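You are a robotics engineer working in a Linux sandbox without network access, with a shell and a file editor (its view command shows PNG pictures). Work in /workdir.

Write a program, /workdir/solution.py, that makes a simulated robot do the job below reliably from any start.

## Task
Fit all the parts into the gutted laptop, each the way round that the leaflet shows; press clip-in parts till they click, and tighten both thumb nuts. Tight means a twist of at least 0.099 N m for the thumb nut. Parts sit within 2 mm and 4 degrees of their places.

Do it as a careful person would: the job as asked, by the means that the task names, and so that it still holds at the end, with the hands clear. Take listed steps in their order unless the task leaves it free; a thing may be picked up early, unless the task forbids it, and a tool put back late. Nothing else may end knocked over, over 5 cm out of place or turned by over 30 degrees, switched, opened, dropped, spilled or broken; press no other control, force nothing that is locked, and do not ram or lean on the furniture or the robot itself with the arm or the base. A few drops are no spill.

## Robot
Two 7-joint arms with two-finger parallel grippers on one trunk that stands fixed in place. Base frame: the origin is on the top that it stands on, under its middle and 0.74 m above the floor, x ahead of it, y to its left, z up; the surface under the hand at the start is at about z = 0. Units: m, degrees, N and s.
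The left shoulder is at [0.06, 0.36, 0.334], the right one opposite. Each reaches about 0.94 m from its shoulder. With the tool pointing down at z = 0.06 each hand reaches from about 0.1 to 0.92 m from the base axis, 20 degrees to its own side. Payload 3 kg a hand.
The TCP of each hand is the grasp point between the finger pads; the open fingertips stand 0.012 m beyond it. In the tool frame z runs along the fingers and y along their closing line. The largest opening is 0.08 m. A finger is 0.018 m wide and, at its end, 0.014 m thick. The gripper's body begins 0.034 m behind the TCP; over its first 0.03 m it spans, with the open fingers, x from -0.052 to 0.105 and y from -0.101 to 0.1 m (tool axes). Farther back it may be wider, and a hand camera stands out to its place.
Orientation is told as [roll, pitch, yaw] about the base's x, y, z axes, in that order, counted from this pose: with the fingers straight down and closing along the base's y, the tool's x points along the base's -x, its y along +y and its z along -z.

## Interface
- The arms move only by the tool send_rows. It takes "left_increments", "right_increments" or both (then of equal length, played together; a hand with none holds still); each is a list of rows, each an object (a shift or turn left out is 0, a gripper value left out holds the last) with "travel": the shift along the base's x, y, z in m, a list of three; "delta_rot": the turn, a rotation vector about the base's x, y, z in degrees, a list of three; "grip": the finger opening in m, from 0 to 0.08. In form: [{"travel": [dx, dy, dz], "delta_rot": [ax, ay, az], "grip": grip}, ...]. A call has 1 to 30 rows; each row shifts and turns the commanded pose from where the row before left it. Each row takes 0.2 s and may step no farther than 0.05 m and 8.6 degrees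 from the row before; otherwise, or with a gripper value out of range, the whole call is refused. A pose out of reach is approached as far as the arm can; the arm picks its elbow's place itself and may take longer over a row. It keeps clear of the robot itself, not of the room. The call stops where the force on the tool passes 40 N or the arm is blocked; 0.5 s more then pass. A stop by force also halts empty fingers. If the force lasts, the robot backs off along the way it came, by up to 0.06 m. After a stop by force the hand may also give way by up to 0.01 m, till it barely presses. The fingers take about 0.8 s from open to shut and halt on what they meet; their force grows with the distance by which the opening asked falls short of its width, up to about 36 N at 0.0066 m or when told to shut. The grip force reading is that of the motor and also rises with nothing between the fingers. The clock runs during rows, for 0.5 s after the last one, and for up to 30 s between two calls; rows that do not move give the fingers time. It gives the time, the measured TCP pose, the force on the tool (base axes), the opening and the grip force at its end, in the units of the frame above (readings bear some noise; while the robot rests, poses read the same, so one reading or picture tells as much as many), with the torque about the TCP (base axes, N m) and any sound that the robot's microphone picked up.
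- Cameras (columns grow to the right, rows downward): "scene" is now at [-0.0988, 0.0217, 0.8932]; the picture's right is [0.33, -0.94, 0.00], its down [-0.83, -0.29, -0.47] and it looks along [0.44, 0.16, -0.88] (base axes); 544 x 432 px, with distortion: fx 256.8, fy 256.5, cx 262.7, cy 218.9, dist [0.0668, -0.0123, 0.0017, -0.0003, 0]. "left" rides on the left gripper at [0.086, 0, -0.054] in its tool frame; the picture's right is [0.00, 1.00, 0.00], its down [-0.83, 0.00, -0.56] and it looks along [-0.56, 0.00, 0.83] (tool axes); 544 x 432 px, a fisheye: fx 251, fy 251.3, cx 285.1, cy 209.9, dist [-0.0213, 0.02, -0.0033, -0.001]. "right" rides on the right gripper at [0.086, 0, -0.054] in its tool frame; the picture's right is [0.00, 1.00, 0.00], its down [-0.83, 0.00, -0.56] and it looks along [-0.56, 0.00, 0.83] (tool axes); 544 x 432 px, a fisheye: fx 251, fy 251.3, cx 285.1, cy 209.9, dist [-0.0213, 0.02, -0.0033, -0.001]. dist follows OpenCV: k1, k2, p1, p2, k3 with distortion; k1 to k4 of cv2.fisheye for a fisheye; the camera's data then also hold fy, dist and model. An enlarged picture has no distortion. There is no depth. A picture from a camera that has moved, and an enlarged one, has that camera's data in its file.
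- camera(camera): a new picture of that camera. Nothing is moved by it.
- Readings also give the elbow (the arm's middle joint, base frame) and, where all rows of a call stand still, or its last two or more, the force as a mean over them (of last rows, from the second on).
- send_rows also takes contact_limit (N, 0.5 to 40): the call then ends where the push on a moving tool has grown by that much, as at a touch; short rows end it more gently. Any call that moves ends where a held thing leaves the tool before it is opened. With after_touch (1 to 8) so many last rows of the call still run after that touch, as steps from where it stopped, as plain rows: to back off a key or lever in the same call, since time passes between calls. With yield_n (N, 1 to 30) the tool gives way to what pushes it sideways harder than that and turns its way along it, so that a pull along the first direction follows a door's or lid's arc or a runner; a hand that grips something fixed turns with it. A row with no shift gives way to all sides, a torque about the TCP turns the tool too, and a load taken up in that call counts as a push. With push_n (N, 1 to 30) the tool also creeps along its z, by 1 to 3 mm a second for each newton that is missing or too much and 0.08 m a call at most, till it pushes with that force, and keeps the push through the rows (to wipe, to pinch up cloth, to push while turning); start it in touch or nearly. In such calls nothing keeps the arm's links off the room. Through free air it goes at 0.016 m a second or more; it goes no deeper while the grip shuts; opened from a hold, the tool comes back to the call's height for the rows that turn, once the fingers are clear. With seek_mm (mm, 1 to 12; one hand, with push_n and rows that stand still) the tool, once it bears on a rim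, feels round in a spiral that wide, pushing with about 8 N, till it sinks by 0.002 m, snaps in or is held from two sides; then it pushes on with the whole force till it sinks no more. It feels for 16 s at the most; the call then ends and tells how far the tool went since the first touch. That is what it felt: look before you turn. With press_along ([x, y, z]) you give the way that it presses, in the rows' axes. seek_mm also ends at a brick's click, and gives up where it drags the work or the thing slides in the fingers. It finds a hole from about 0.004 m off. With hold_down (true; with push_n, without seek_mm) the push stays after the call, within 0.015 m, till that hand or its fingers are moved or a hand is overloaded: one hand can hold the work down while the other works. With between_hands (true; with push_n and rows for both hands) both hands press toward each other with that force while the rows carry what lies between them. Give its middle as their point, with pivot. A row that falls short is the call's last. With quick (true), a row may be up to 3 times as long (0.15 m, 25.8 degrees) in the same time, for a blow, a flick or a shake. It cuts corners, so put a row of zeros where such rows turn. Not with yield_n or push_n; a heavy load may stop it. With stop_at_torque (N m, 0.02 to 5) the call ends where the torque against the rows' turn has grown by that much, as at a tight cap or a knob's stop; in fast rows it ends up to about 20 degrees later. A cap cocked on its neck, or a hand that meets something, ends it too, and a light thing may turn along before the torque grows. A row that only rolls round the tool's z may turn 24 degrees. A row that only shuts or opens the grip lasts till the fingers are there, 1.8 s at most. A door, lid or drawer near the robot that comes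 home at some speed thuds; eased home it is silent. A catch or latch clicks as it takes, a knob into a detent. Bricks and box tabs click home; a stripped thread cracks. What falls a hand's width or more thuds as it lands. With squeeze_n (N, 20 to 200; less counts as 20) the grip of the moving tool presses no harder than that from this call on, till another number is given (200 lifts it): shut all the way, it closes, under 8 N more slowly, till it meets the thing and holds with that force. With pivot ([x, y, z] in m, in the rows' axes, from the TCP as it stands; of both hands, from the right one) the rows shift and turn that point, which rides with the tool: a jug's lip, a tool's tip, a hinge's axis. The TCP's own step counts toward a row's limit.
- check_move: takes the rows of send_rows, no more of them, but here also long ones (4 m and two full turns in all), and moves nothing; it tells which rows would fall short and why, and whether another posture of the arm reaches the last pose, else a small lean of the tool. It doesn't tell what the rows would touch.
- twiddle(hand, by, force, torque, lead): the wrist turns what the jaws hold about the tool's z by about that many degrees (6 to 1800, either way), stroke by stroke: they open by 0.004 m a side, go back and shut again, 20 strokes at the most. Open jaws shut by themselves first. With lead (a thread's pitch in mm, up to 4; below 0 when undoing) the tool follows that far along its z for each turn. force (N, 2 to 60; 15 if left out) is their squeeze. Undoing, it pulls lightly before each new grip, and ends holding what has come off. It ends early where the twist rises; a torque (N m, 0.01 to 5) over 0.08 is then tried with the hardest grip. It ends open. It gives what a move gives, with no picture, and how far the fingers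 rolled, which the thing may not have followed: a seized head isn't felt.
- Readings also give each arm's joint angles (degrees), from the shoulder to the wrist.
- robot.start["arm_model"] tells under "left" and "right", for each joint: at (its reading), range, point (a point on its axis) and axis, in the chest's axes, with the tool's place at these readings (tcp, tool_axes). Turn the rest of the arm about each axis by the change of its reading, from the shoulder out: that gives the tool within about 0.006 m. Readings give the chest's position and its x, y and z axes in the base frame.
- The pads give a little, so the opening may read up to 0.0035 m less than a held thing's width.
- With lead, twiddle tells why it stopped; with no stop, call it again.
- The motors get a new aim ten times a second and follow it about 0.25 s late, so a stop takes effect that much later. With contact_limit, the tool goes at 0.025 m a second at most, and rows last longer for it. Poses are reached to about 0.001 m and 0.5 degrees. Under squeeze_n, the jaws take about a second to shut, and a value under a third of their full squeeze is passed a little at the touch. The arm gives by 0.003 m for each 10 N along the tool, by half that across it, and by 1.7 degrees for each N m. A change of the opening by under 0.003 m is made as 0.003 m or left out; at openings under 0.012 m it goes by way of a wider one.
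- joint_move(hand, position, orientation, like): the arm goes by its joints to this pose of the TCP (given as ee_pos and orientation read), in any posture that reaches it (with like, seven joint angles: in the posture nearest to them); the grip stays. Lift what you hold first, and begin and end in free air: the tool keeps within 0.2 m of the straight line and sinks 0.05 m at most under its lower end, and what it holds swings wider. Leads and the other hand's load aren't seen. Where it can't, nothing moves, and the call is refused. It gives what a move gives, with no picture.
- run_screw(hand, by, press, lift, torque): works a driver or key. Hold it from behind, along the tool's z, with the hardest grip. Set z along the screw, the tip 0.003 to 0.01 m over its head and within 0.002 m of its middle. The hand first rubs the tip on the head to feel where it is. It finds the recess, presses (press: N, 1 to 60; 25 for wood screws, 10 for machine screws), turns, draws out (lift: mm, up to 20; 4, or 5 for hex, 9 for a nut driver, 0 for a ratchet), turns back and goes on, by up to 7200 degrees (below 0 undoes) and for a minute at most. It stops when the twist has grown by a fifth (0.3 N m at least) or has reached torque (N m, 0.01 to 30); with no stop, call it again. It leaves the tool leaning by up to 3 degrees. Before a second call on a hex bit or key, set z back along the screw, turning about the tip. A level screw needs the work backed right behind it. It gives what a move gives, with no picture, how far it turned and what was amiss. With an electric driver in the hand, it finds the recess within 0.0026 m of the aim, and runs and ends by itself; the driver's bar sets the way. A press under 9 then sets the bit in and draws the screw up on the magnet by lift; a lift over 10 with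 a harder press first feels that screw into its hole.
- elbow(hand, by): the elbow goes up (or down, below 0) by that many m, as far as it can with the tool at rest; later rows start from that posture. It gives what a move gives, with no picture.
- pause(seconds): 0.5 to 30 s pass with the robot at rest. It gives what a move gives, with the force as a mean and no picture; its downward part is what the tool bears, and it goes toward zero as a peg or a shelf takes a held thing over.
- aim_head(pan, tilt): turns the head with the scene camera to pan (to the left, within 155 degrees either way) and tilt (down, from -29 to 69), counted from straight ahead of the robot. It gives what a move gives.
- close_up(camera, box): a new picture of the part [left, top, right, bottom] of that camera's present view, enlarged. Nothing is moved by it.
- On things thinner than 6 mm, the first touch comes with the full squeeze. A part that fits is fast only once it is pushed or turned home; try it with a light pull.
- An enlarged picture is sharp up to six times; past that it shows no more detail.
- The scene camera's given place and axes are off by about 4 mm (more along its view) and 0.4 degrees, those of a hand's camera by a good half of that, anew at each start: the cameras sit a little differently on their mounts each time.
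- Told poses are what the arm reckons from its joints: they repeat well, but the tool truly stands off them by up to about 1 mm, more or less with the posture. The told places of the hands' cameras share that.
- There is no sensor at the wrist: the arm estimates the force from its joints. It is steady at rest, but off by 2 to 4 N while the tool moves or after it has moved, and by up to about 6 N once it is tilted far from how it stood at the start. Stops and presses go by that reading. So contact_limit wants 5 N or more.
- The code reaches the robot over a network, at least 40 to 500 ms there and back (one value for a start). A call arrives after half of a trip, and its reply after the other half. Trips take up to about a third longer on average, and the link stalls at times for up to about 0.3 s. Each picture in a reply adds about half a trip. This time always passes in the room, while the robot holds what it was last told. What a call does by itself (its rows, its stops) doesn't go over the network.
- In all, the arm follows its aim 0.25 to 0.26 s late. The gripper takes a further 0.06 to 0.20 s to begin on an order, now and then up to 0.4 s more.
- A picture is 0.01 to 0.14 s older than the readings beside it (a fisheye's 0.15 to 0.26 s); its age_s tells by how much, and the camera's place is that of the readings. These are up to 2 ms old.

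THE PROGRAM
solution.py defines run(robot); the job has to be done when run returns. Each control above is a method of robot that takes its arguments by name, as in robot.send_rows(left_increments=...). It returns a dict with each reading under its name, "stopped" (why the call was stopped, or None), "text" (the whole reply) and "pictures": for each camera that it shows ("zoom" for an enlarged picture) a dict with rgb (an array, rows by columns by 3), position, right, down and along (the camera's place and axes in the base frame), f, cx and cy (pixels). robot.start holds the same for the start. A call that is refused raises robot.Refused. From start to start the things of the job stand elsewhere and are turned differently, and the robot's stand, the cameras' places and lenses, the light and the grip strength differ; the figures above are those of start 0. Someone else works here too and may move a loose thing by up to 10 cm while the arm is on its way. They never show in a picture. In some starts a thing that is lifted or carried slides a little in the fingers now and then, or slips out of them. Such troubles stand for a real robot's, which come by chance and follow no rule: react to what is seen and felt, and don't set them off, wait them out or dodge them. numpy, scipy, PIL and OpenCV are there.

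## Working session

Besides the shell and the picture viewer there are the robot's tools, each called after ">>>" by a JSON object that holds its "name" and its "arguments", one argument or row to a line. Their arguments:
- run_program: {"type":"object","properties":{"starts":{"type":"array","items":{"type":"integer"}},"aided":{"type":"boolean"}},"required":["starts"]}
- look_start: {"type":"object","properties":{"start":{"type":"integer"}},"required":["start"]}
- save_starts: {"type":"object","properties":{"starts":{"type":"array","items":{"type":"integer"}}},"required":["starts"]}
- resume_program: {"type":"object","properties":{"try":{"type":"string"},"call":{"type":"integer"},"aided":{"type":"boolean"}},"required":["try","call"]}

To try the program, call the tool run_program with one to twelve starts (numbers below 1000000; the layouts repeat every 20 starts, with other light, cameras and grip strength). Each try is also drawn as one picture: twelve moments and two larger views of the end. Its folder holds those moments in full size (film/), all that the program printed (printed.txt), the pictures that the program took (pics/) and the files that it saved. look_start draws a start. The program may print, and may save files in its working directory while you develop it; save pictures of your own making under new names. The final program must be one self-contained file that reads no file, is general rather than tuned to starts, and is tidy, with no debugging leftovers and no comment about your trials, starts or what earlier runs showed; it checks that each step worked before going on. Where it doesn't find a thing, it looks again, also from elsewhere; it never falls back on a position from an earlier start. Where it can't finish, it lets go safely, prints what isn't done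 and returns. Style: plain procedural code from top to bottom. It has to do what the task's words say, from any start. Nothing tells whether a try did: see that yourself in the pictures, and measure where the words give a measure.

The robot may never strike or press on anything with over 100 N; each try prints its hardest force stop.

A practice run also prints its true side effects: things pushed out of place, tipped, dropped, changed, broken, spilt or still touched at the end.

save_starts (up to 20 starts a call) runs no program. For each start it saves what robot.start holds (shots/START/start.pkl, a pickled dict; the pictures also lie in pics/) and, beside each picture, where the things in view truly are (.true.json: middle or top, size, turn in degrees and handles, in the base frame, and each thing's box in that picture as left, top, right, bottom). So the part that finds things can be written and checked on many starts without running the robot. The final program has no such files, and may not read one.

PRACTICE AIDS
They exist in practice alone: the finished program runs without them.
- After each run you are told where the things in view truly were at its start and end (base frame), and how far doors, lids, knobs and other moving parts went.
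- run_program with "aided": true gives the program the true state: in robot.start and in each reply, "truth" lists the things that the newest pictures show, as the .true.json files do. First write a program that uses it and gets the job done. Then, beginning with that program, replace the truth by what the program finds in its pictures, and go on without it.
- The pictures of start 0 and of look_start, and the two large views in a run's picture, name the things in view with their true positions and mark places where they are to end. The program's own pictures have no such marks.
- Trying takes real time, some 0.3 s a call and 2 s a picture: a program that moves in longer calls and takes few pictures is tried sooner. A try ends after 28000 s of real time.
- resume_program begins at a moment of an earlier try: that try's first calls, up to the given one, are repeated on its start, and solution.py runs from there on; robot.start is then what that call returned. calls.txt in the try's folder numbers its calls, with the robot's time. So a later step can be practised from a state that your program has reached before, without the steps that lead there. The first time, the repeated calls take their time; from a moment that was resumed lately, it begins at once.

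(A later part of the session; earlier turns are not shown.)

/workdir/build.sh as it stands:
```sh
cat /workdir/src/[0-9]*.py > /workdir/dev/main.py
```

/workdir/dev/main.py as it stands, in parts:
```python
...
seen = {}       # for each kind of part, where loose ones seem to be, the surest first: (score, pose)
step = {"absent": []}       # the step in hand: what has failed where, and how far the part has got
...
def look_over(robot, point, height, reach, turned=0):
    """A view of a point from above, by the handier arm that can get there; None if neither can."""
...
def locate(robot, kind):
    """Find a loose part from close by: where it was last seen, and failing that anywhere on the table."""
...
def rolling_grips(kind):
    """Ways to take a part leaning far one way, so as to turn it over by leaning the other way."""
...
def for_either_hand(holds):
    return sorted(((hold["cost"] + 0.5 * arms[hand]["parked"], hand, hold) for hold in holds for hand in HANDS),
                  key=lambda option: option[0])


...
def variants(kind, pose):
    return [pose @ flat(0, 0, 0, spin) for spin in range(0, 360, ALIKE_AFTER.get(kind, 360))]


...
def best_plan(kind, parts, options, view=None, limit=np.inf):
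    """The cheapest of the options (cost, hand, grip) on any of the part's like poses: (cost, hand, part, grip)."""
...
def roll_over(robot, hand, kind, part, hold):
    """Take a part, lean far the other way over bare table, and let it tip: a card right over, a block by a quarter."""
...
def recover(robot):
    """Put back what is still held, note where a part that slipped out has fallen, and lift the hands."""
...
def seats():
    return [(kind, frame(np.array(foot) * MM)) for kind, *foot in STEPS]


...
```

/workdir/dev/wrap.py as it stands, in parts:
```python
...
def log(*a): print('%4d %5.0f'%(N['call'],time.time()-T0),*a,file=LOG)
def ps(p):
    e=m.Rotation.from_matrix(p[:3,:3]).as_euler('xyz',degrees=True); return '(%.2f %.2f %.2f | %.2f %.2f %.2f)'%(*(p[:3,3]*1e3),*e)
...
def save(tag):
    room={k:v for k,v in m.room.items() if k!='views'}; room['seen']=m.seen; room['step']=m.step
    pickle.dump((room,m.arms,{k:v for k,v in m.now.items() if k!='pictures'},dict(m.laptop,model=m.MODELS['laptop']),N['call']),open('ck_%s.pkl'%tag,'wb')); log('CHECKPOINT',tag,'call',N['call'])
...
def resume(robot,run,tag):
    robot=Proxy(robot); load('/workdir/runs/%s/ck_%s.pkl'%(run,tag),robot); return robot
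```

```bash
cd /workdir && sed -n 301,560p src/70_handling.py && cat src/90_run.py
```

```text
        askew = np.degrees(np.arcsin(tool[2, 1])) * (load["kind"] in CARDS)
        return raised(tool @ frame((0, 0, TIP), turn(x=askew)) @ frame((0, 0, -TIP)), height)

    def line_up(unsure):
        check_load(robot, hand)
        return check_laptop(robot, hand, (laptop["pose"] @ seat)[:3, 3], unsure) + DRIFT

    step["failed"].append((hand, laptop["pose"] @ seat @ load["tool"]))
    go(robot, hand, [at_height(aim(0), CRUISE)], aim(0))
    unsure = line_up(doubt(1.5, 0.6, 0.15, 0.3))
    glide(robot, hand, aim(0.03), pace=0.01)
    lower(robot, hand, aim(0.022), 4 * MM)
    unsure = line_up(unsure)
    lower(robot, hand, aim(0.011), 4 * MM)
    for x, y, last in [(0, 0, 0), (0, 0, 0), (0.8, 0, 0), (-0.8, 0, 0), (0, 0.8, 0), (0, -0.8, 0), (0, 0, 1)]:
        unsure = line_up(unsure)
        lower(robot, hand, frame((x * MM, y * MM, 0)) @ aim(max(4 * MM, resting + leeway + 1.5 * MM)), 1.5 * MM)
        left = lower(robot, hand, aim(load["early"]), 1.5 * MM, steer=False) + load["early"]
        if left < resting + last * leeway:
            return left
        glide(robot, hand, raised(tool_pose(hand), 0.013 - left), pace=0.004)
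    laptop["lost"] = True
    raise Trouble(f"the {load['kind']} does not go into its place")


def let_go(robot, hand, room_to_open):
    load = arms[hand]["load"]
    grip(robot, hand, max(0.015, max(load["width"], load["gap"]) + 2 * room_to_open))
    arms[hand]["load"] = None
    glide(robot, hand, raised(tool_pose(hand), 0.018), pace=0.006)


def lay_down(robot, hand, tool):
    """Lower the held part till it stands, with the tool at this pose, and leave it there."""
    load = arms[hand]["load"]
    go(robot, hand, [backed(tool, CRUISE)], tool)
    glide(robot, hand, backed(tool, tool[2, 3] + 0.016), pace=0.01)
    lower(robot, hand, tool)
    seen[load["kind"]].insert(0, (1, tool_pose(hand) @ load["pose"]))
    let_go(robot, hand, 4 * MM)


def roll_over(robot, hand, kind, part, hold):
    """Take a part, lean far the other way over bare table, and let it tip: a card right over, a block by a quarter."""
    yaw, lean = heading(hold["tool"]), 80 if proper(kind) in CARDS else 46
    leaning = tips_at(0, 0, 0, yaw, lean)
    lowest = min(carry(leaning @ inv(hold["tool"]), corners(MODELS[kind]))[:, 2].min(),
                 (carry(leaning, HAND_BALLS[:, :3])[:, 2] - HAND_BALLS[:, 3]).min() - 4 * MM * (lean > 46), 0)
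    release = dict(hold, tool=raised(leaning, -lowest))
    for place, view in clear_places(robot, hand, kind, part):
        tool = place @ release["tool"]
        hover, wrist = upright(*tool[:2, 3], CRUISE, heading(tool), 40), carry(tool, HAND_BALLS[:, :3])
        if hindrance(kind, place, release, view) < 1 and not in_laptop(wrist[wrist[:, 2] < 0.12], 0.07).any() \
                and effort(hand, tool, hover, hold["opening"]) < 2 and has_way(hand, hover, tool) \
                and best_plan(kind, [place], [(0, hand, hold)], view, 3)[1]:
            pick(robot, hand, kind, part, hold)
            go(robot, hand, [hover], tool)
            glide(robot, hand, raised(tool, 0.012), pace=0.01)
            lower(robot, hand, tool)
            seen[proper(kind)].insert(0, (1, place))
            step["rolling"] = tool[:3, 1]
            let_go(robot, hand, 3 * MM)
            glide(robot, hand, hover, pace=0.01)
            return
    raise Trouble(f"there is no room to turn the {kind} over")


def come_down(robot, kind, pose, holds):
    """Bring a hand's shut fingertips just over their place in the handiest of these holds: (hand, the tool's pose)."""
    _, hand, _, hold = best_plan(kind, [pose], for_either_hand(holds))
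    if not hand:
        raise Trouble(f"no hand can touch the {kind}")
    tool = pose @ hold["tool"]
    step["failed"].append((hand, tool))
    go(robot, hand, [backed(tool, CRUISE)], tool)
    grip(robot, hand, 0)
    glide(robot, hand, backed(tool, tool[2, 3] + 0.014), pace=0.015)
    lower(robot, hand, backed(tool, tool[2, 3] + 6 * MM), 4 * MM)
    return hand, tool


def press(robot, kind, place):
    """Press a part in its place; tell whether it is home."""
    hand, tool = come_down(robot, kind, laptop["pose"] @ place, touches(kind, LEANS[:4]))
    rest = force(hand)
    lower(robot, hand, raised(tool, -2.5 * MM), steer=False)
    gap = push(robot, hand, rest, 32 if kind in CLIP_IN else 12, step["heard"]) - tool[2, 3]
    glide(robot, hand, backed(tool, tool[2, 3] + 0.02), pace=0.01)
    return snapped(step["heard"]) if kind in CLIP_IN else gap < 1.5 * MM


def elbow_room(points):
    """How far the nearest of these points is from the room's things, the arms' feet and the table's edge."""
    feet = np.array([arms[hand]["points"][0, :2] for hand in HANDS])
    return min(room_gap(points).min(), norm(points[:, None, :2] - feet, axis=2).min() - 0.09,
               points[:, 0].min() - room["front"])


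def crowding(points):
    """How badly a part with these corners is hemmed in."""
    return -elbow_room(points) - elbow_room(points.mean(0, keepdims=True)) + 0.1 * in_laptop(points, 0.01).any()


def draw_out(robot, kind, part):
    """Bear on a part that cannot be gripped where it lies and draw it toward the open table."""
    hand, tool = come_down(robot, kind, part, touches(kind, LEANS))
    rim, shifts = carry(part, corners(MODELS[kind])), [turn(z=way) @ (0.05, 0, 0) for way in range(0, 360, 20)]
    lower(robot, hand, raised(tool, -2.5 * MM), steer=False)
    for shift in sorted(shifts, key=lambda s: crowding(rim + s))[:6]:
        joints = solve(hand, frame(shift) @ tool, posture(hand))
        if joints is not None and min(hand_gap(frame(share * shift) @ tool, 0) for share in (0.2, 0.5, 1)) > 0:
            send(robot, hand, rows_to(hand, frame(shift) @ tool_pose(hand), 3 * MM), push_n=10, press_along=[0, 0, -1])
            break
    send(robot, hand, [{"travel": [0, 0, 6 * MM]}] * 3)
    rise(robot, hand)


def sweeps(kind, part, view):
    """Ways for the end of a speaker to push a part out over bare table: (cost, its pose, the shift)."""
    rim = carry(part, corners(MODELS[kind]))
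    for way, side, far in itertools.product(range(0, 360, 5), (0, 180), (0.07, 0.11, 0.15)):
        ahead = turn(z=way)[:, 0]
        behind = ((rim - part[:3, 3]) @ ahead).min() - 0.018
        start = flat(*(part[:3, 3] + behind * ahead), way + side) @ frame((0, 0.013, 1.5 * MM))
        both = np.vstack([rim, carry(start, corners(MODELS["speaker"]))])
        swept = np.vstack([both + share * far * ahead for share in np.linspace(0, 1, 8)])
        if elbow_room(swept) > 2 * MM and not in_laptop(swept, 4 * MM).any():
            ground = swept[~within(kind, part, swept, 4 * MM)] * (1, 1, 0)
            bare = sample(likeness(view, TABLE), project(view, ground) / 2, beyond=0.5) > 0.2
            yield 50 * crowding(rim + far * ahead) - 10 * bare.mean(), start, far * ahead


def rake_plan(kind, part, view, speaker, sight):
    """The best sweep for which a hand can take the speaker by its other end: (hand, its pose, grip, start, shift)."""
    ends, plans = [g for g in rough_grips("speaker") if g["tool"][1, 3] > 0.02 and g["opening"] < 0.04], []
    for (cost, start, shift), (more, hand, hold) in itertools.product(sweeps(kind, part, view), for_either_hand(ends)):
        low = np.array([point for point in undersides(start @ hold["tool"], 0.025) if point[2] < 0.035])
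        near = sum(in_laptop(np.vstack([low, low + shift]), margin * MM).any() for margin in range(1, 7))
        if near < 6:
            plans.append((cost + more + near + setback(hand, start @ hold["tool"]), hand, hold, start, shift))
    for _, hand, hold, start, shift in sorted(plans, key=lambda plan: plan[0]):
        first, last = start @ hold["tool"], frame(shift) @ start @ hold["tool"]
        if hand_gap(first, 0.025) > 0 and has_way(hand, backed(first, CRUISE), first, last, backed(last, CRUISE)):
            pose = best_plan("speaker", variants("speaker", speaker), [(0, hand, hold)], sight)[2]
            if pose is not None:
                return hand, pose, hold, start, shift
    raise Trouble(f"the {kind} lies out of reach")


def rake_out(robot, kind, part, view):
    """Push a small part that no finger can reach toward the open table with a speaker, and put that back."""
    hand, speaker, hold, start, shift = rake_plan(kind, part, view, *locate(robot, "speaker"))
    pick(robot, hand, "speaker", speaker, hold)
    tool = start @ hold["tool"]
    step["failed"].append((hand, tool))
    go(robot, hand, [backed(tool, CRUISE)], tool, frame(shift) @ tool)
    glide(robot, hand, backed(tool, tool[2, 3] + 0.016), pace=0.01)
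    if lower(robot, hand, tool) > 3 * MM:
        raise Trouble(f"the speaker does not get down beside the {kind}")
    seen[kind].insert(0, (1, frame(shift) @ part))
    glide(robot, hand, frame(shift) @ tool, pace=0.005)
    glide(robot, hand, frame(0.9 * shift) @ tool, pace=0.005)
    lay_down(robot, hand, arms[hand]["load"]["home"])


def hooks(way):
    """Ways to set the shut fingertips inside the laptop's wall that leads when it slides this way."""
    wall = np.abs(turn(z=way)[:2, 0]) @ MODELS["laptop"][0]["rim"].max(0)
    for aside, flip in itertools.product((0.019, -0.019), (0, 180)):
        yield {"cost": 0, "spare": 0, "opening": 0,
               "tool": flat(0, 0, 0, way) @ tips_at(wall - 0.016, aside, 0.014, flip)}


def slide_laptop(robot, steps):
    """Slide the laptop a little, over bare table, where that makes the seats of these steps easier to reach."""
    view, start = find_laptop(robot), laptop["pose"]
    rim = carry(start, edge_points([block(0, 0, 345, 235, 0, 0, FLOOR)])[::10, :3])

    def hardship(shift):
        swept = np.vstack([rim + share * shift for share in (0.5, 1)])
        bare = sample(likeness(view, TABLE), project(view, swept[~in_laptop(swept, 0.008)]) / 2) if shift.any() else 1
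        costs = [seatings(kind, seat, frame(shift) @ start) for kind, seat in steps]
        return sum(c[0][0] if c else 30 for c in costs) + 25 * np.sum(bare < 0.15) / len(rim) \
            + 100 * (elbow_room(rim + shift) < min(0.005, elbow_room(rim)))

    best = hardship(np.zeros(3)) - 2, None, None
    for way, far in itertools.product(range(0, 360, 90), (SLIDE, 0.6 * SLIDE)):
        shift = turn(z=heading(start) + way) @ (far, 0, 0)
        holds = [hold for hold in hooks(way) if hand_gap(frame(1.1 * shift) @ start @ hold["tool"], 0) > 0]
        farther = norm(laptop["slid"] + shift) > 1.1 * SLIDE
        if (not farther or apart(frame(shift) @ start, laptop["home"]) < SLIDE) \
                and best_plan("laptop", [start], for_either_hand(holds), None, 6)[1]:
            best = min(best, (hardship(shift) + 15 * farther, shift, holds), key=lambda option: option[0])
    _, shift, holds = best
    if holds:
        hand, tool = come_down(robot, "laptop", start, holds)
        if lower(robot, hand, tool) > 2 * MM:
            raise Trouble("the fingers do not get behind the laptop's wall")
        laptop["lost"], way = True, shift / norm(shift)
        for _ in range(8):
            gone = (tool_pose(hand) - tool)[:3, 3] @ way - 4 * MM
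            if gone < norm(shift) - 3 * MM:
                send(robot, hand, rows_to(hand, frame((norm(shift) - gone) * way) @ tool_pose(hand), 2 * MM) + [{}])
        laptop["slid"] += gone * way
        send(robot, hand, [{"travel": (-2 * MM * way).tolist()}] * (1 if now["stopped"] else 4))
        rise(robot, hand)
        find_laptop(robot)


def screw_down(robot, hand, left):
    """Run the nut down its stud, of which so much is left, and tighten it; tell whether the twist was reached."""
    send(robot, hand, [{"delta_rot": [0, 0, -10]}] * 9)
    arms[hand]["load"], to_go = None, 360 * (left / PITCH + 2)
    while to_go > 0 and not now["stopped"]:
        now.update(robot.twiddle(hand=hand, by=float(np.clip(to_go, 120, 720)), lead=PITCH / MM, torque=TIGHT))
        to_go -= max(now["fingers rolled"], 120)
    reached = "torque" in str(now["stopped"])
    now.update(robot.twiddle(hand=hand, by=120, lead=PITCH / MM, torque=1.25 * TIGHT, force=36))
    reached = reached or "torque" in str(now["stopped"])
    glide(robot, hand, raised(tool_pose(hand), 0.018), pace=0.006)
    return reached


def tighten_again(robot, seat, place):
    """Come down over a nut that stands on its stud and go on turning it; tell whether the twist was reached."""
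    nut = laptop["pose"] @ frame(place[:3, 3])
    _, hand, _, hold = best_plan("thumb nut", [nut], for_either_hand(grips("thumb nut")))
    if not hand:
        raise Trouble("no hand reaches the thumb nut")
    tool = nut @ hold["tool"]
    go(robot, hand, [at_height(tool, CRUISE)], tool)
    grip(robot, hand, hold["width"] + 8 * MM)
    lower(robot, hand, tool)
    return screw_down(robot, hand, max(0, place[2, 3] - seat[2, 3]))


def inspect(robot, hand, kind, seat, over):
    """Where the part lies in the laptop, if that is in its seat and about so far over it; else None."""
    point, expected = (laptop["pose"] @ seat)[:3, 3], raised(seat, over)
    for turned in heading(tool_pose(hand)) - bearing_of(hand, point) + np.array([0, 120]):
        overlook(robot, hand, point, 0.1, turned)
        grip(robot, hand, 0.06)
        check_laptop(robot, hand, point, doubt(1.2, 0.6, 0.15, 0.3), moved(MODELS[kind], expected, False))
        view = view_of(robot, hand, kind, laptop["pose"] @ expected)
        tried = [fit(MODELS[kind], laptop["pose"] @ raised(expected, more), doubt(1.5, 0.7, 1.5, 2), view, 2 * MM)
                 for more in ((0, 3 * MM, 6 * MM) if kind == "thumb nut" else (0,))]
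        pose, _, share = max(tried, key=lambda t: t[2] - 20 * t[0][2, 3])
        place = inv(laptop["pose"]) @ pose
        if share > 0.42 and apart(place, seat) < 1.7 * MM and abs(heading(place)) < 3.5 and tilt(place) < 6:
            return place
    return None
# ---------------------------------------------------------------- the job

TRIES = 10


def is_small(kind):
    """Whether the part is one that fits through narrow places and is easily upset."""
    return radius(MODELS[kind]) < 0.03


def look_round(robot):
    """Measure the room, once more with the arms out of the way, and find the laptop and the parts."""
    measure_room(robot)
    for hand in HANDS:
        tool = tool_pose(hand)
        glide(robot, hand, frame((-0.02 * (tool[0, 3] > 0.4), 0, max(0, OVER_ALL - tool[2, 3]))) @ tool)
    for hand in HANDS:
        park(robot, hand)
    measure_room(robot)
    take_stock(robot, ["laptop", *GRIPS], 90 * ("laptop" in seen))
    if not seen["laptop"]:
        raise Trouble("the laptop is not in sight")
    laptop["pose"] = laptop["home"] = seen["laptop"][0][1]
    for kind in GRIPS.keys() - {"main board"}:      # what is not in sight may lie under the board
        seen[kind] += [(0, levelled(pose, 0)) for _, pose in seen["main board"][:1]]
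    add_to_laptop([])


def take(robot, kind, seat):
    """Find the part and pick it up in a grip that suits its seat, moving it out of a corner first if need be."""
    for bother in (6, 10, 15, 25):
        part, view = locate(robot, kind)
        options, rough = seatings(kind, seat, laptop["pose"]), for_either_hand(rough_grips(kind))
        least, among = options[0][0], in_laptop(part[:3, 3], 0.03)
        exact, rough = (narrowed(kind, options), narrowed(kind, rough)) if among else (options, rough)
        cost, hand, pose, hold = best_plan(kind, variants(kind, part), exact, view)
        cost, fetcher, _, loose = best_plan(kind, [part], rough, view, cost - least - bother)
        if cost > 12 and is_small(kind) and elbow_room(part[None, :3, 3]) < 0.1:
            fetcher, loose = cramped_grip(kind, part, view) or (fetcher, loose)
        place = clear_place(robot, fetcher, kind, part, loose, options) if fetcher else None
        if place is not None:
            pick(robot, fetcher, kind, part, loose)
            lay_down(robot, fetcher, place @ loose["tool"])
        elif hand:
            pick(robot, hand, kind, pose, hold)
            return hand
        elif is_small(kind) and kind != "speaker":
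            rake_out(robot, kind, part, view)
        else:
            draw_out(robot, kind, part)
    raise Trouble(f"the {kind} cannot be brought within a good grip")


def bring(robot, kind, seat):
    """Take a part and leave it in its seat; a nut is screwed down at once."""
    options = seatings(kind, seat, laptop["pose"])
    if not options or options[0][0] > 5 and not step["failed"]:
        slide_laptop(robot, seats()[len(laptop["fitted"]):][:4])
    if not seatings(kind, seat, laptop["pose"]):
        raise Trouble(f"no hand reaches the place of the {kind}")
    hand = take(robot, kind, seat)
    step.update(heard=len(sounds), pressed=0, tight=False, over=0)
    if kind == "thumb nut":
        left = set_in(robot, hand, raised(seat, 3 * MM), 4 * MM) + 3 * MM
        step["hand"] = hand
        step["tight"] = screw_down(robot, hand, left)
    else:
        resting, leeway = (1.5, 0) if kind not in CLIP_IN else (2.6, 1.9) if is_small(kind) else (4.5, 0)
        left = set_in(robot, hand, seat, arms[hand]["load"]["early"] + resting * MM, leeway * MM)
        step.update(hand=hand, over=min(left, 2 * MM) * (kind in CLIP_IN))
        let_go(robot, hand, 1.2 * MM if kind in HEMMED_IN else 3 * MM)


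def fit_part(robot, kind, seat):
    """Bring a part to its seat unless it lies there already, see that it lies right, and make it fast."""
    if not step["hand"]:
        bring(robot, kind, seat)
    place = inspect(robot, step["hand"], kind, seat, step["over"])
    if place is None and (snapped(step["heard"]) and kind in CLIP_IN or step["tight"]):
        place = seat
    if place is None:
        find_laptop(robot)
        place = inspect(robot, step["hand"], kind, seat, step["over"])
    if place is None or step["pressed"] > 2:
        step["hand"] = None
        seen[kind].insert(0, (1, laptop["pose"] @ seat))
        raise Trouble(f"the {kind} does not lie right in its place")
    down = place[2, 3] < seat[2, 3] + 1.5 * MM
    if kind == "thumb nut":
        step["tight"] = step["tight"] and down or tighten_again(robot, seat, place)
        home = step["tight"]
    else:
        step["pressed"] += 1
        home = kind == "heat sink" and down or press(robot, kind, levelled(place, seat[2, 3]))
    if not home:
        raise Trouble(f"the {kind} does not go home")
    laptop["fitted"].append((kind, levelled(place, seat[2, 3])))
    add_to_laptop(moved(MODELS[kind], laptop["fitted"][-1][1]))


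def recover(robot):
    """Put back what is still held, note where a part that slipped out has fallen, and lift the hands."""
    for hand in HANDS:
        load = arms[hand]["load"]
        if holding(hand):
            lay_down(robot, hand, load["home"])
        elif load:
            fallen, arms[hand]["load"] = tool_pose(hand) @ load["pose"], None
            if load["exact"] and apart(fallen, laptop["pose"] @ step["seat"]) < 0.02:
                step["hand"] = hand
            else:
                seen[load["kind"]].insert(0, (1, levelled(fallen, 0)))
        rise(robot, hand)
    if laptop["lost"]:
        find_laptop(robot)


def persist(robot, tries, action, *arguments):
    """Try an action till it works, putting things in order before each try; tell whether it worked."""
    for _ in range(tries):
        try:
            recover(robot)
            action(robot, *arguments)
            return True
        except (Trouble, robot.Refused, ValueError, LookupError, cv2.error) as trouble:
            print(f"Trouble: {trouble}.")
    return False


def seats():
    return [(kind, frame(np.array(foot) * MM)) for kind, *foot in STEPS]


def get_ready(robot):
    now.update(robot.start)
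    learn_arms(robot.start)
    return persist(robot, 2, look_round) and sum(persist(robot, 3, calibrate, hand) for hand in HANDS[::-1]) > 0


def do_step(robot, kind, seat):
    step.update(seat=seat, failed=[], absent=[], wary=1, hand=None, heard=len(sounds), pressed=0, tight=False, over=0)
    return persist(robot, TRIES, fit_part, kind, seat)


def run(robot):
    """Do the leaflet's steps in their order, draw both arms back, and tell what is left undone."""
    if get_ready(robot):
        for kind, seat in seats():
            if not do_step(robot, kind, seat):
                break
    for hand in HANDS:
        if not persist(robot, 2, park, hand) and arms[hand]["load"]:
            lower(robot, hand, at_height(tool_pose(hand), TIP))
            let_go(robot, hand, 4 * MM)
    for kind, _ in seats()[len(laptop["fitted"]):]:
        print(f"Not done: the {kind}.")
```

```bash
cd /workdir && cat dev/wrap.py && cat whole.py && cat dev/ed.py && cat st.sh && cat dev/t_mont.py dev/off.py && ls
```

```text
import sys,time,pickle,traceback
sys.path.insert(0,'/workdir/dev')
import numpy as np, cv2
import main as m
np.set_printoptions(suppress=True,linewidth=200,legacy='1.25')
LOG=open('log.txt','w',buffering=1); T0=time.time(); N=dict(pic=0,call=0)
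def log(*a): print('%4d %5.0f'%(N['call'],time.time()-T0),*a,file=LOG)
def ps(p):
    e=m.Rotation.from_matrix(p[:3,:3]).as_euler('xyz',degrees=True); return '(%.2f %.2f %.2f | %.2f %.2f %.2f)'%(*(p[:3,3]*1e3),*e)
class Proxy:
    def __init__(s,r): s._r=r; s.start=r.start; s.Refused=r.Refused
    def __getattr__(s,name):
        f=getattr(s._r,name)
        def call(**k):
            N['call']+=1
            try: r=f(**k)
            except s.Refused as e: log(name,'REFUSED',e); N['call']-=1; raise
            if name in('camera','close_up','aim_head','check_move'): return r
            h=k.get('hand') or ('left' if 'left_increments' in k else 'right')
            opt={a:b for a,b in k.items() if 'increments' not in a and a not in('hand','position','orientation','like')}
            dq=np.abs(np.array(k['like'])-r[h+'_joint angles']).max().round() if 'like' in k else ''
            extra=[l for l in r['text'].split('\n') if not l.startswith(('left_','right_','time_s','chest','head pan','stopped in')) and 'joints allow' not in l]
            rows=k.get(h+'_increments')
            if rows: dq=np.round(np.sum([x.get('travel',[0,0,0]) for x in rows],0)*1e3,1).tolist(),np.round(np.sum([x.get('delta_rot',[0,0,0]) for x in rows],0),1).tolist()
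            log(name[:4],h[0],opt or '',dq,'t',r['time_s'],'(%.1f %.1f %.1f)'%tuple(np.array(r[h+'_ee_pos'])*1e3),r[h+'_orientation'],'F',r[h+'_contact_force'],'gap',r[h+'_finger_gap'],'gf',r[h+'_gripper_force'],'STOP %s'%r['stopped'] if r['stopped'] else '',' / '.join(extra)[:400])
            return r
        return call
def pack(v):
    d={k:x for k,x in v.items() if k not in('rgb','hidden','maps')}
    d['jpg']=cv2.imencode('.jpg',np.clip(v['rgb'][...,::-1]*0.85,0,255).astype(np.uint8),[1,96,cv2.IMWRITE_JPEG_SAMPLING_FACTOR,cv2.IMWRITE_JPEG_SAMPLING_FACTOR_444])[1]; d['hid']=cv2.imencode('.png',v['hidden'])[1]; return d
_pic=m.picture_of
def pic(robot,hand,point,reach):
    v=_pic(robot,hand,point,reach); v['n']=N['pic']; N['pic']+=1; v['hand']=hand; v['tool']=m.tool_pose(hand)
    pickle.dump(pack(v),open('v_%03d.pkl'%v['n'],'wb')); log('picture',v['n'],hand,np.round(point,3),reach); return v
m.picture_of=pic
def save(tag):
    room={k:v for k,v in m.room.items() if k!='views'}; room['seen']=m.seen; room['step']=m.step
    pickle.dump((room,m.arms,{k:v for k,v in m.now.items() if k!='pictures'},dict(m.laptop,model=m.MODELS['laptop']),N['call']),open('ck_%s.pkl'%tag,'wb')); log('CHECKPOINT',tag,'call',N['call'])
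def load(path,robot):
    from state import restore
    N['call']=restore(path); m.now.update(robot.start)
    for h in m.HANDS: m.arms[h]['parked']=m.arms[h]['parked'] and abs(m.posture(h)-m.REST).max()<20
def trace(name,show):
    f=getattr(m,name)
    def g(*a,**k):
        t=time.time()
        try: r=f(*a,**k)
        except m.Trouble as e: log('<'+name,'TROUBLE',e); raise
        log('<'+name,'%.1fs'%(time.time()-t),show(a,r)); return r
    setattr(m,name,g)
def trace2(name,show):
    f=getattr(m,name)
    def g(*a,**k):
        t=time.time(); r=f(*a,**k)
        if sys._getframe(1).f_code.co_name!='clear_place': log('<'+name,'%.1fs'%(time.time()-t),show(a,r))
        return r
    setattr(m,name,g)
def sd(c): 
    s=np.sqrt(np.diag(c)); return '±(%.2f %.2f %.2f | %.2f %.2f %.2f)'%(*(s[:3]*1e3),*np.degrees(s[3:]))
_fit=m.fit
def fit(model,guess,spread,view,reach):
    r=_fit(model,guess,spread,view,reach)
    if sys._getframe(1).f_code.co_name not in('outline_fit','calibrate'):
        log('   fit',sys._getframe(1).f_code.co_name,'v',view.get('n'),ps(r[0]),'d',ps(m.inv(guess)@r[0]),sd(r[1]),'share %.2f'%r[2])
    return r
m.fit=fit
trace('locate',lambda a,r:(a[1],ps(r[0])))
trace('calibrate',lambda a,r:(a[1],ps(m.arms[a[1]]['mount']),ps(m.laptop['pose'])))
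trace2('best_plan',lambda a,r:(round(r[0],1),r[1],round(m.heading(r[2])),ps(r[3]['tool']),r[3].get('exact'),round(r[3]['opening']*1e3)) if r[1] else None)
trace('clear_place',lambda a,r:r is not None and ps(r))
trace('pick',lambda a,r:ps(m.arms[a[1]]['load']['pose']@a[4]['tool']))
trace('set_in',lambda a,r:round(r*1e3,1))
trace('press',lambda a,r:r)
trace('push',lambda a,r:round(r*1e3,1))
trace('come_down',lambda a,r:(r[0],ps(r[1])))
trace('draw_out',lambda a,r:'')
trace('slide_laptop',lambda a,r:np.round(m.laptop['slid'],3))
trace('find_laptop',lambda a,r:ps(m.laptop['pose']))
trace('tighten_again',lambda a,r:r)
trace('lay_down',lambda a,r:'')
trace('screw_down',lambda a,r:r)
trace('find_leaflet',lambda a,r:ps(m.room['leaflet']))
trace('inspect',lambda a,r:r is not None and ps(m.inv(a[3])@r))
trace('fit_part',lambda a,r:a[1])
_pick=m.pick
def pick(*a):
    _pick(*a); save('picked%d'%len(m.laptop['fitted']))
m.pick=pick
def steps(robot,a=None,b=19,go_on=True):
    a=len(m.laptop['fitted']) if a is None else a
    for n,(kind,seat) in list(enumerate(m.seats()))[a:b]:
        log('STEP',n,kind)
        ok=m.do_step(robot,kind,seat)
        if not ok:
            log('FAILED',n,kind); print('FAILED',n,kind)
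            if not go_on or n==0: break
            try: m.recover(robot)
            except m.Trouble as e: print(e)
            m.laptop['fitted'].append(('none',np.eye(4)))
        save('done%d'%n)
    for h in m.HANDS: m.persist(robot,2,m.park,h)
def whole(robot,b=19):
    robot=Proxy(robot); ok=m.get_ready(robot); save('ready')
    if ok: steps(robot,0,b)
    return robot
SAID=[]
def _print(*a):
    t=' '.join(map(str,a)); log('SAY',t); SAID.append((len(m.laptop['fitted']),t))
m.print=_print
def report():
    import collections
    c=collections.Counter((n,t.replace('Trouble: ','').replace('the ','')[:60]) for n,t in SAID)
    print('; '.join('%d %s%s'%(n,t,' x%d'%k if k>1 else '') for (n,t),k in list(c.items())[:12]))
_whole=whole
def whole(robot,b=19):
    try: _whole(robot,b)
    finally: report()
trace('cramped_grip',lambda a,r:r and (r[0],ps(r[1]['tool']),[np.round(j).astype(int).tolist() for j in r[1]['way']]))
trace('rake_plan',lambda a,r:(r[0],ps(r[2]['tool']),ps(r[3]),np.round(r[4],3)))
trace('rake_out',lambda a,r:'')
def resume(robot,run,tag):
    robot=Proxy(robot); load('/workdir/runs/%s/ck_%s.pkl'%(run,tag),robot); return robot
import sys; sys.path.insert(0,'/workdir/dev')
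from wrap import *
def run(robot): whole(robot)
def sub(path, old, new, count=1):
    path='/workdir/src/'+path; s=open(path).read(); assert s.count(old)>=1, (path, old); open(path,'w').write(s.replace(old,new,count))
def between(path, start, end, new):
    path='/workdir/src/'+path; s=open(path).read(); a=s.index(start); b=s.index(end,a) if end else len(s); open(path,'w').write(s[:a]+new+s[b:])
A,P,F,L,H,R,M,B='30_arms.py','40_pictures.py','50_finding.py','60_locating.py','70_handling.py','90_run.py','20_models.py','10_base.py'
# st.sh run_start step [pattern]: the log of one step
d=/workdir/runs/$1; awk -v s="$2" '$3=="STEP"{on=($4==s)} on' $d/log.txt | grep -E "${3:- <|heard|STOP|REFUSED|STEP|FAILED|picture}" | sed 's/np.float64//g; s/-0\.0\b/0/g; s/\b0\.0\b/0/g; s/(\[0, 0, 0\], \[0, 0, 0\])//; s/, \[0, 0, 0\])/)/; s/ t [0-9.]* / /; s/  */ /g; s/^ *\([0-9]*\) [0-9]* /\1 /; s/ [0-9.]*s / /' | sed "s/stops so far.*//" | cut -c1-${W:-200}
from off import *
run=sys.argv[1]; ids=[int(a) for a in sys.argv[2:]]; S=400 if len(ids)>4 else 500
ims=[]
for v,k in zip(views(run,ids),ids):
    i=cv2.resize(bgr(v),(S,S),interpolation=cv2.INTER_AREA); cv2.putText(i,str(k),(5,22),0,0.7,(0,255,255),2); ims.append(i)
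while len(ims)>4 and len(ims)%4: ims.append(0*ims[0])
cv2.imwrite('/workdir/o.png',np.vstack([np.hstack(ims[k:k+4]) for k in range(0,len(ims),4)]))
import sys,glob,pickle,json,time; sys.path[:0]=['/workdir/dev','/workdir']
import main as m
from main import *
from mont import mont
np.set_printoptions(suppress=True,linewidth=200)
def unpack(d):
    d=dict(d); d['rgb']=cv2.imdecode(d.pop('jpg'),1)[...,::-1].astype(np.float32)/0.85; d['hidden']=cv2.imdecode(d.pop('hid'),0); return d
def rundir(run): return sorted(glob.glob(f'/workdir/runs/{run}'))[-1]
def views(run,ids=None):
    d=rundir(run); return [unpack(pickle.load(open(f,'rb'))) for f in (sorted(glob.glob(d+'/v_*.pkl')) if ids is None else [d+'/v_%03d.pkl'%i for i in ids])]
def bgr(v,mask=False):
    im=np.clip(v['rgb'][...,::-1],0,255).astype(np.uint8).copy()
    if mask: im[v['hidden']>0,2]=np.minimum(im[v['hidden']>0,2].astype(int)+50,255)
    return im
def ps(p):
    e=Rotation.from_matrix(p[:3,:3]).as_euler('xyz',degrees=True); return '(%.2f %.2f %.2f | %.2f %.2f %.2f)'%(*(p[:3,3]*1e3),*e)
NAMES={'gutted laptop':'laptop','laptop speaker':'speaker','slim hard disk':'hard disk','flat battery pack':'battery'}
def truth(k):
    out=[]
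    for f in glob.glob(f'/workdir/shots/{k}/pics/*.true.json'):
        for t in json.load(open(f))['things']:
            n=NAMES.get(t['name'],t['name']); p=flat(*t['centre'][:2],t['foot_top_z'][0],t['yaw'])
            if n=='heat sink': p=p@flat(.0505,-.008,0)
            if not any(a==n and apart(b,p)<0.003 for a,b in out): out.append((n,p))
    return out
def setup(run,ids=None):
    r,a,n=pickle.load(open(rundir(run)+'/state.pkl','rb')); room.clear(); room.update(r); arms.update(a); now.update(n)
    room['views']=V=views(run,ids)
    for v in V: v['maps']={}
    return V
def overlay(model,pose,v,col=(255,0,255),im=None):
    pts=visible_edges(model,edge_points(model),pose,v)[0]; im=bgr(v,1) if im is None else im
    for p in project(v,carry(pose,pts)): cv2.circle(im,tuple((p*16).astype(int)),8,col,-1,cv2.LINE_AA,4)
    return im
CARDS=('processor','solid state stick','wifi card','ram module','coin cell')
COUNT={'ram module':2,'speaker':2,'hinge cover':2,'thumb nut':2}
from state import restore, BARE
def ck(path): return restore('/workdir/runs/'+path+'.pkl')
def seat_of(n): return flat(*np.array(STEPS[n][1:])*MM)
def show_fit(model,pose,v,scale=2,span=0.4):
    """edge points: green found, red missed"""
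    pts,normal,step,sc=visible_edges(model,edge_points(model),pose,v)
    px=project(v,carry(pose,pts)); tg,clear=find_edges(v,px,normal,step,np.maximum(span*MM,2/sc)*sc)
    miss=((px-tg)*normal).sum(1)/sc; im=cv2.resize(bgr(v,1),None,fx=scale,fy=scale,interpolation=cv2.INTER_CUBIC)
    for p,c,mi,s in zip(px,clear,miss,sc):
        ok=c*(abs(mi)<max(0.25*MM,1/s)); cv2.circle(im,tuple((((p+.5)*scale-.5)*16).astype(int)),20,(0,int(255*ok),int(255*(1-ok))),-1,cv2.LINE_AA,4)
    return im
def P(x,y,z,a,b,c): return frame(np.array([x,y,z])*MM,turn(a,b,c))
PAL=[(0,0,255),(0,128,255),(0,200,200),(0,200,0),(200,200,0),(255,0,0),(255,0,255),(128,0,128),(0,0,0),(90,90,90),(0,80,140),(140,80,0),(80,140,0),(150,150,255),(255,150,150)]
def scatter(x,y,c=None,xl=None,yl=None,size=(480,400)):
    im=np.full((size[1],size[0],3),255,np.uint8); xl=xl or (min(x),max(x)); yl=yl or (min(y),max(y))
    X=lambda v:int(35+(v-xl[0])/(xl[1]-xl[0])*(size[0]-45)); Y=lambda v:int(size[1]-20-(v-yl[0])/(yl[1]-yl[0])*(size[1]-30))
    for v in np.linspace(*xl,7): cv2.line(im,(X(v),0),(X(v),size[1]-20),(220,)*3); cv2.putText(im,'%.3g'%v,(X(v)-12,size[1]-5),0,.4,(0,0,0))
    for v in np.linspace(*yl,7): cv2.line(im,(35,Y(v)),(size[0],Y(v)),(220,)*3); cv2.putText(im,'%.3g'%v,(0,Y(v)+4),0,.4,(0,0,0))
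    for i,(a,b) in enumerate(zip(x,y)): cv2.circle(im,(X(a),Y(b)),2,PAL[int(c[i])%15] if c is not None else (0,0,0),-1)
    return im
build.sh
dev
fl.sh
lg.sh
mont.py
o.png
o1.png
pics
runs
shots
sm.sh
solution.py
src
src_043
src_050
src_055
src_061
src_064
src_066
src_070
st.sh
start0
study.sh
whole.py
```

```bash
cd /workdir && sh build.sh && cat dev/state.py && grep CHECKPOINT runs/070_start125/log.txt | head -3 && cat > exp1.py <<'EOF'
import sys; sys.path.insert(0,'/workdir/dev')
from wrap import *
def run(robot):
    robot=resume(robot,'070_start125','ready')
    for kind in ('wifi card','processor','coin cell','ram module','solid state stick','thumb nut','charging jack','hinge cover'):
        seat=[s for k,s in m.seats() if k==kind][0]
        m.step.update(seat=seat, failed=[], absent=[], wary=1, hand=None, heard=len(m.sounds), pressed=0, tight=False, over=0)
        log('STEP',kind)
        try:
            m.recover(robot)
            part,view=m.locate(robot,kind)
            cost,hand,pose,hold=m.best_plan(kind,m.variants(kind,part),m.for_either_hand(m.rolling_grips(kind)),view)
            if not hand: print(kind,'no grip'); continue
            m.roll_over(robot,hand,kind,pose,hold)
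            p=m.seen[kind][0][1]
            v=m.look_over(robot,p[:3,3],0.09,0.05); print(kind,cost,ps(p),v['n'])
            save('rolled_'+kind.split()[0])
        except m.Trouble as e: print(kind,e)
EOF
cp exp1.py solution.py
```

```text
import pickle, numpy as np, main as m
BARE=list(m.MODELS['laptop'])
def restore(path):
    r,a,n,l,c=pickle.load(open(path,'rb')); m.seen.clear(); m.seen.update(r.pop('seen')); m.step.update(r.pop('step',{})); m.step['failed']=[f for f in m.step.get('failed',[]) if isinstance(f,tuple)]; m.step.setdefault('wary',1); m.step.setdefault('absent',[]); m.room.update(r); m.arms.update(a); m.now.update(n)
    m.laptop.update(slid=np.zeros(3),lost=False); m.laptop.update(l); m.MODELS['laptop']=m.laptop.pop('model'); m.add_to_laptop([]); m.room['views']=[]
    for h in m.HANDS: m.arms[h].setdefault('true',True); m.arms[h]['trail']=[]; m.arms[h].setdefault('ceiling',m.CRUISE); m.arms[h]['resting']=m.balls(h,m.REST)
    return c
 125   286 CHECKPOINT ready call 125
 149   300 CHECKPOINT picked0 call 149
 197   329 CHECKPOINT done0 call 197
```

>>> {"name": "resume_program", "arguments": {
  "try": "070_start125",
  "call": 125
}}

```text
start 125: the program ran to its end; ended at 714 s after 316 calls; force stops 2, the hardest at 40 N; side effects: none; picture: runs/071_start125/film.png
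truly, at the start (base frame, m): gutted laptop middle [0.359, 0.304, 0.009], turned -89.0 degrees; main board middle [0.268, 0.786, 0.009], turned -8.0 degrees; heat sink middle [0.411, 0.62, 0.009], turned -107.0 degrees; cooling fan middle [0.449, 0.771, 0.005], turned 24.0 degrees; port board middle [0.503, -0.081, 0.005], turned 82.0 degrees; laptop speaker middle [0.569, 0.282, 0.005], turned -108.0 degrees; laptop speaker middle [0.459, -0.183, 0.005], turned 147.0 degrees; processor middle [0.251, -0.015, 0.015], turned -93.0 degrees; ram module middle [0.25, 0.06, 0.016], turned -93.0 degrees; ram module middle [0.312, 0.056, 0.016], turned -93.0 degrees; solid state stick middle [0.308, -0.042, 0.016], turned -93.0 degrees; wifi card middle [0.248, -0.074, 0.016], turned -93.0 degrees; coin cell middle [0.299, -0.114, 0.016], turned -93.0 degrees; thumb nut middle [0.171, 0.015, 0.005], turned -130.0 degrees; charging jack middle [0.273, -0.175, 0.006], turned 55.0 degrees; hinge cover middle [0.089, 0.133, 0.005], turned -48.0 degrees
truly, at the end (base frame, m): gutted laptop middle [0.359, 0.304, 0.009], turned -89.0 degrees; main board middle [0.268, 0.786, 0.009], turned -8.0 degrees; heat sink middle [0.411, 0.62, 0.009], turned -107.0 degrees; cooling fan middle [0.449, 0.771, 0.005], turned 24.0 degrees; port board middle [0.503, -0.081, 0.005], turned 82.0 degrees; laptop speaker middle [0.569, 0.282, 0.005], turned -108.0 degrees; laptop speaker middle [0.459, -0.183, 0.005], turned 147.0 degrees; processor middle [0.444, -0.024, 0.001], turned -1.0 degrees; ram module middle [0.25, 0.06, 0.016], turned -94.0 degrees; ram module middle [0.312, 0.056, 0.016], turned -93.0 degrees; solid state stick middle [0.308, -0.042, 0.016], turned -93.0 degrees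; wifi card middle [0.499, 0.036, 0.002], turned 89.0 degrees; coin cell middle [0.375, -0.042, 0.002], turned -116.0 degrees; thumb nut middle [0.171, 0.015, 0.005], turned -130.0 degrees; thumb nut middle [0.439, -0.088, 0.008], turned -135.0 degrees; charging jack middle [0.388, -0.241, 0.007], turned -1.0 degrees
wifi card 0.47221450900014217 (500.00 52.00 -0.70 | 0.00 0.00 -90.00) 4
processor 0.5359320684256174 (444.00 -4.00 -0.70 | 0.00 0.00 0.00) 9
coin cell the left arm was stopped: stopped (left hand): the held thing left the tool; the commanded pose is now the measured one
ram module there is no room to turn the ram module over
solid state stick there is no room to turn the solid state stick over
thumb nut 0.5196523151749346 (444.00 -92.00 -0.10 | 0.00 0.00 -135.00) 30
charging jack 1.0229272140011867 (388.00 -236.00 -0.10 | 0.00 0.00 0.00) 35
hinge cover 0.6075687261832248 (388.00 -148.00 -0.10 | 0.00 0.00 0.00) 40
```

```bash
cd /workdir && python dev/t_mont.py 071_start125 4 9 30 35 40 14 && grep -E "STEP|STOP|heard|TROUBLE" runs/071_start125/log.txt | cut -c1-260
```

```text
 125    45 STEP wifi card
 171    65 STEP processor
 221    88 STEP coin cell
 252   105 join l  5.0 t 405.2 (371.5 -35.0 67.7) [-0.7, 2.9, -91.6] F [1.6, 2.0, -2.1] gap 0.0 gf 22.8 STOP stopped (left hand): the held thing left the tool; the commanded pose is now the measured one stopped (left hand): the held thing left the tool; the co
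 252   105 STEP ram module
 267   118 STEP solid state stick
 282   133 STEP thumb nut
 338   161 STEP charging jack
 367   182 send r  ([0.0, 0.0, 0.0], [0, 0, 0]) t 592.5 (274.9 -176.1 15.4) [-0.1, -32.8, 145.0] F [-0.6, 0.0, 2.2] gap 0.0175 gf 19.1 STOP stopped in row 2 (right hand): the force on the tool passed its limit at 40 N (the readings are from after the stop); th
 383   198 send r  ([0.5, -0.4, -0.5], [0.0, -0.0, 0.0]) t 627.7 (388.2 -233.4 14.9) [0.2, 46.1, 90.1] F [-1.6, 2.4, 2.4] gap 0.0173 gf 28.7 STOP stopped in row 2 (right hand): the force on the tool passed its limit at 40 N (the readings are from after the sto
 390   200 STEP hinge cover
```

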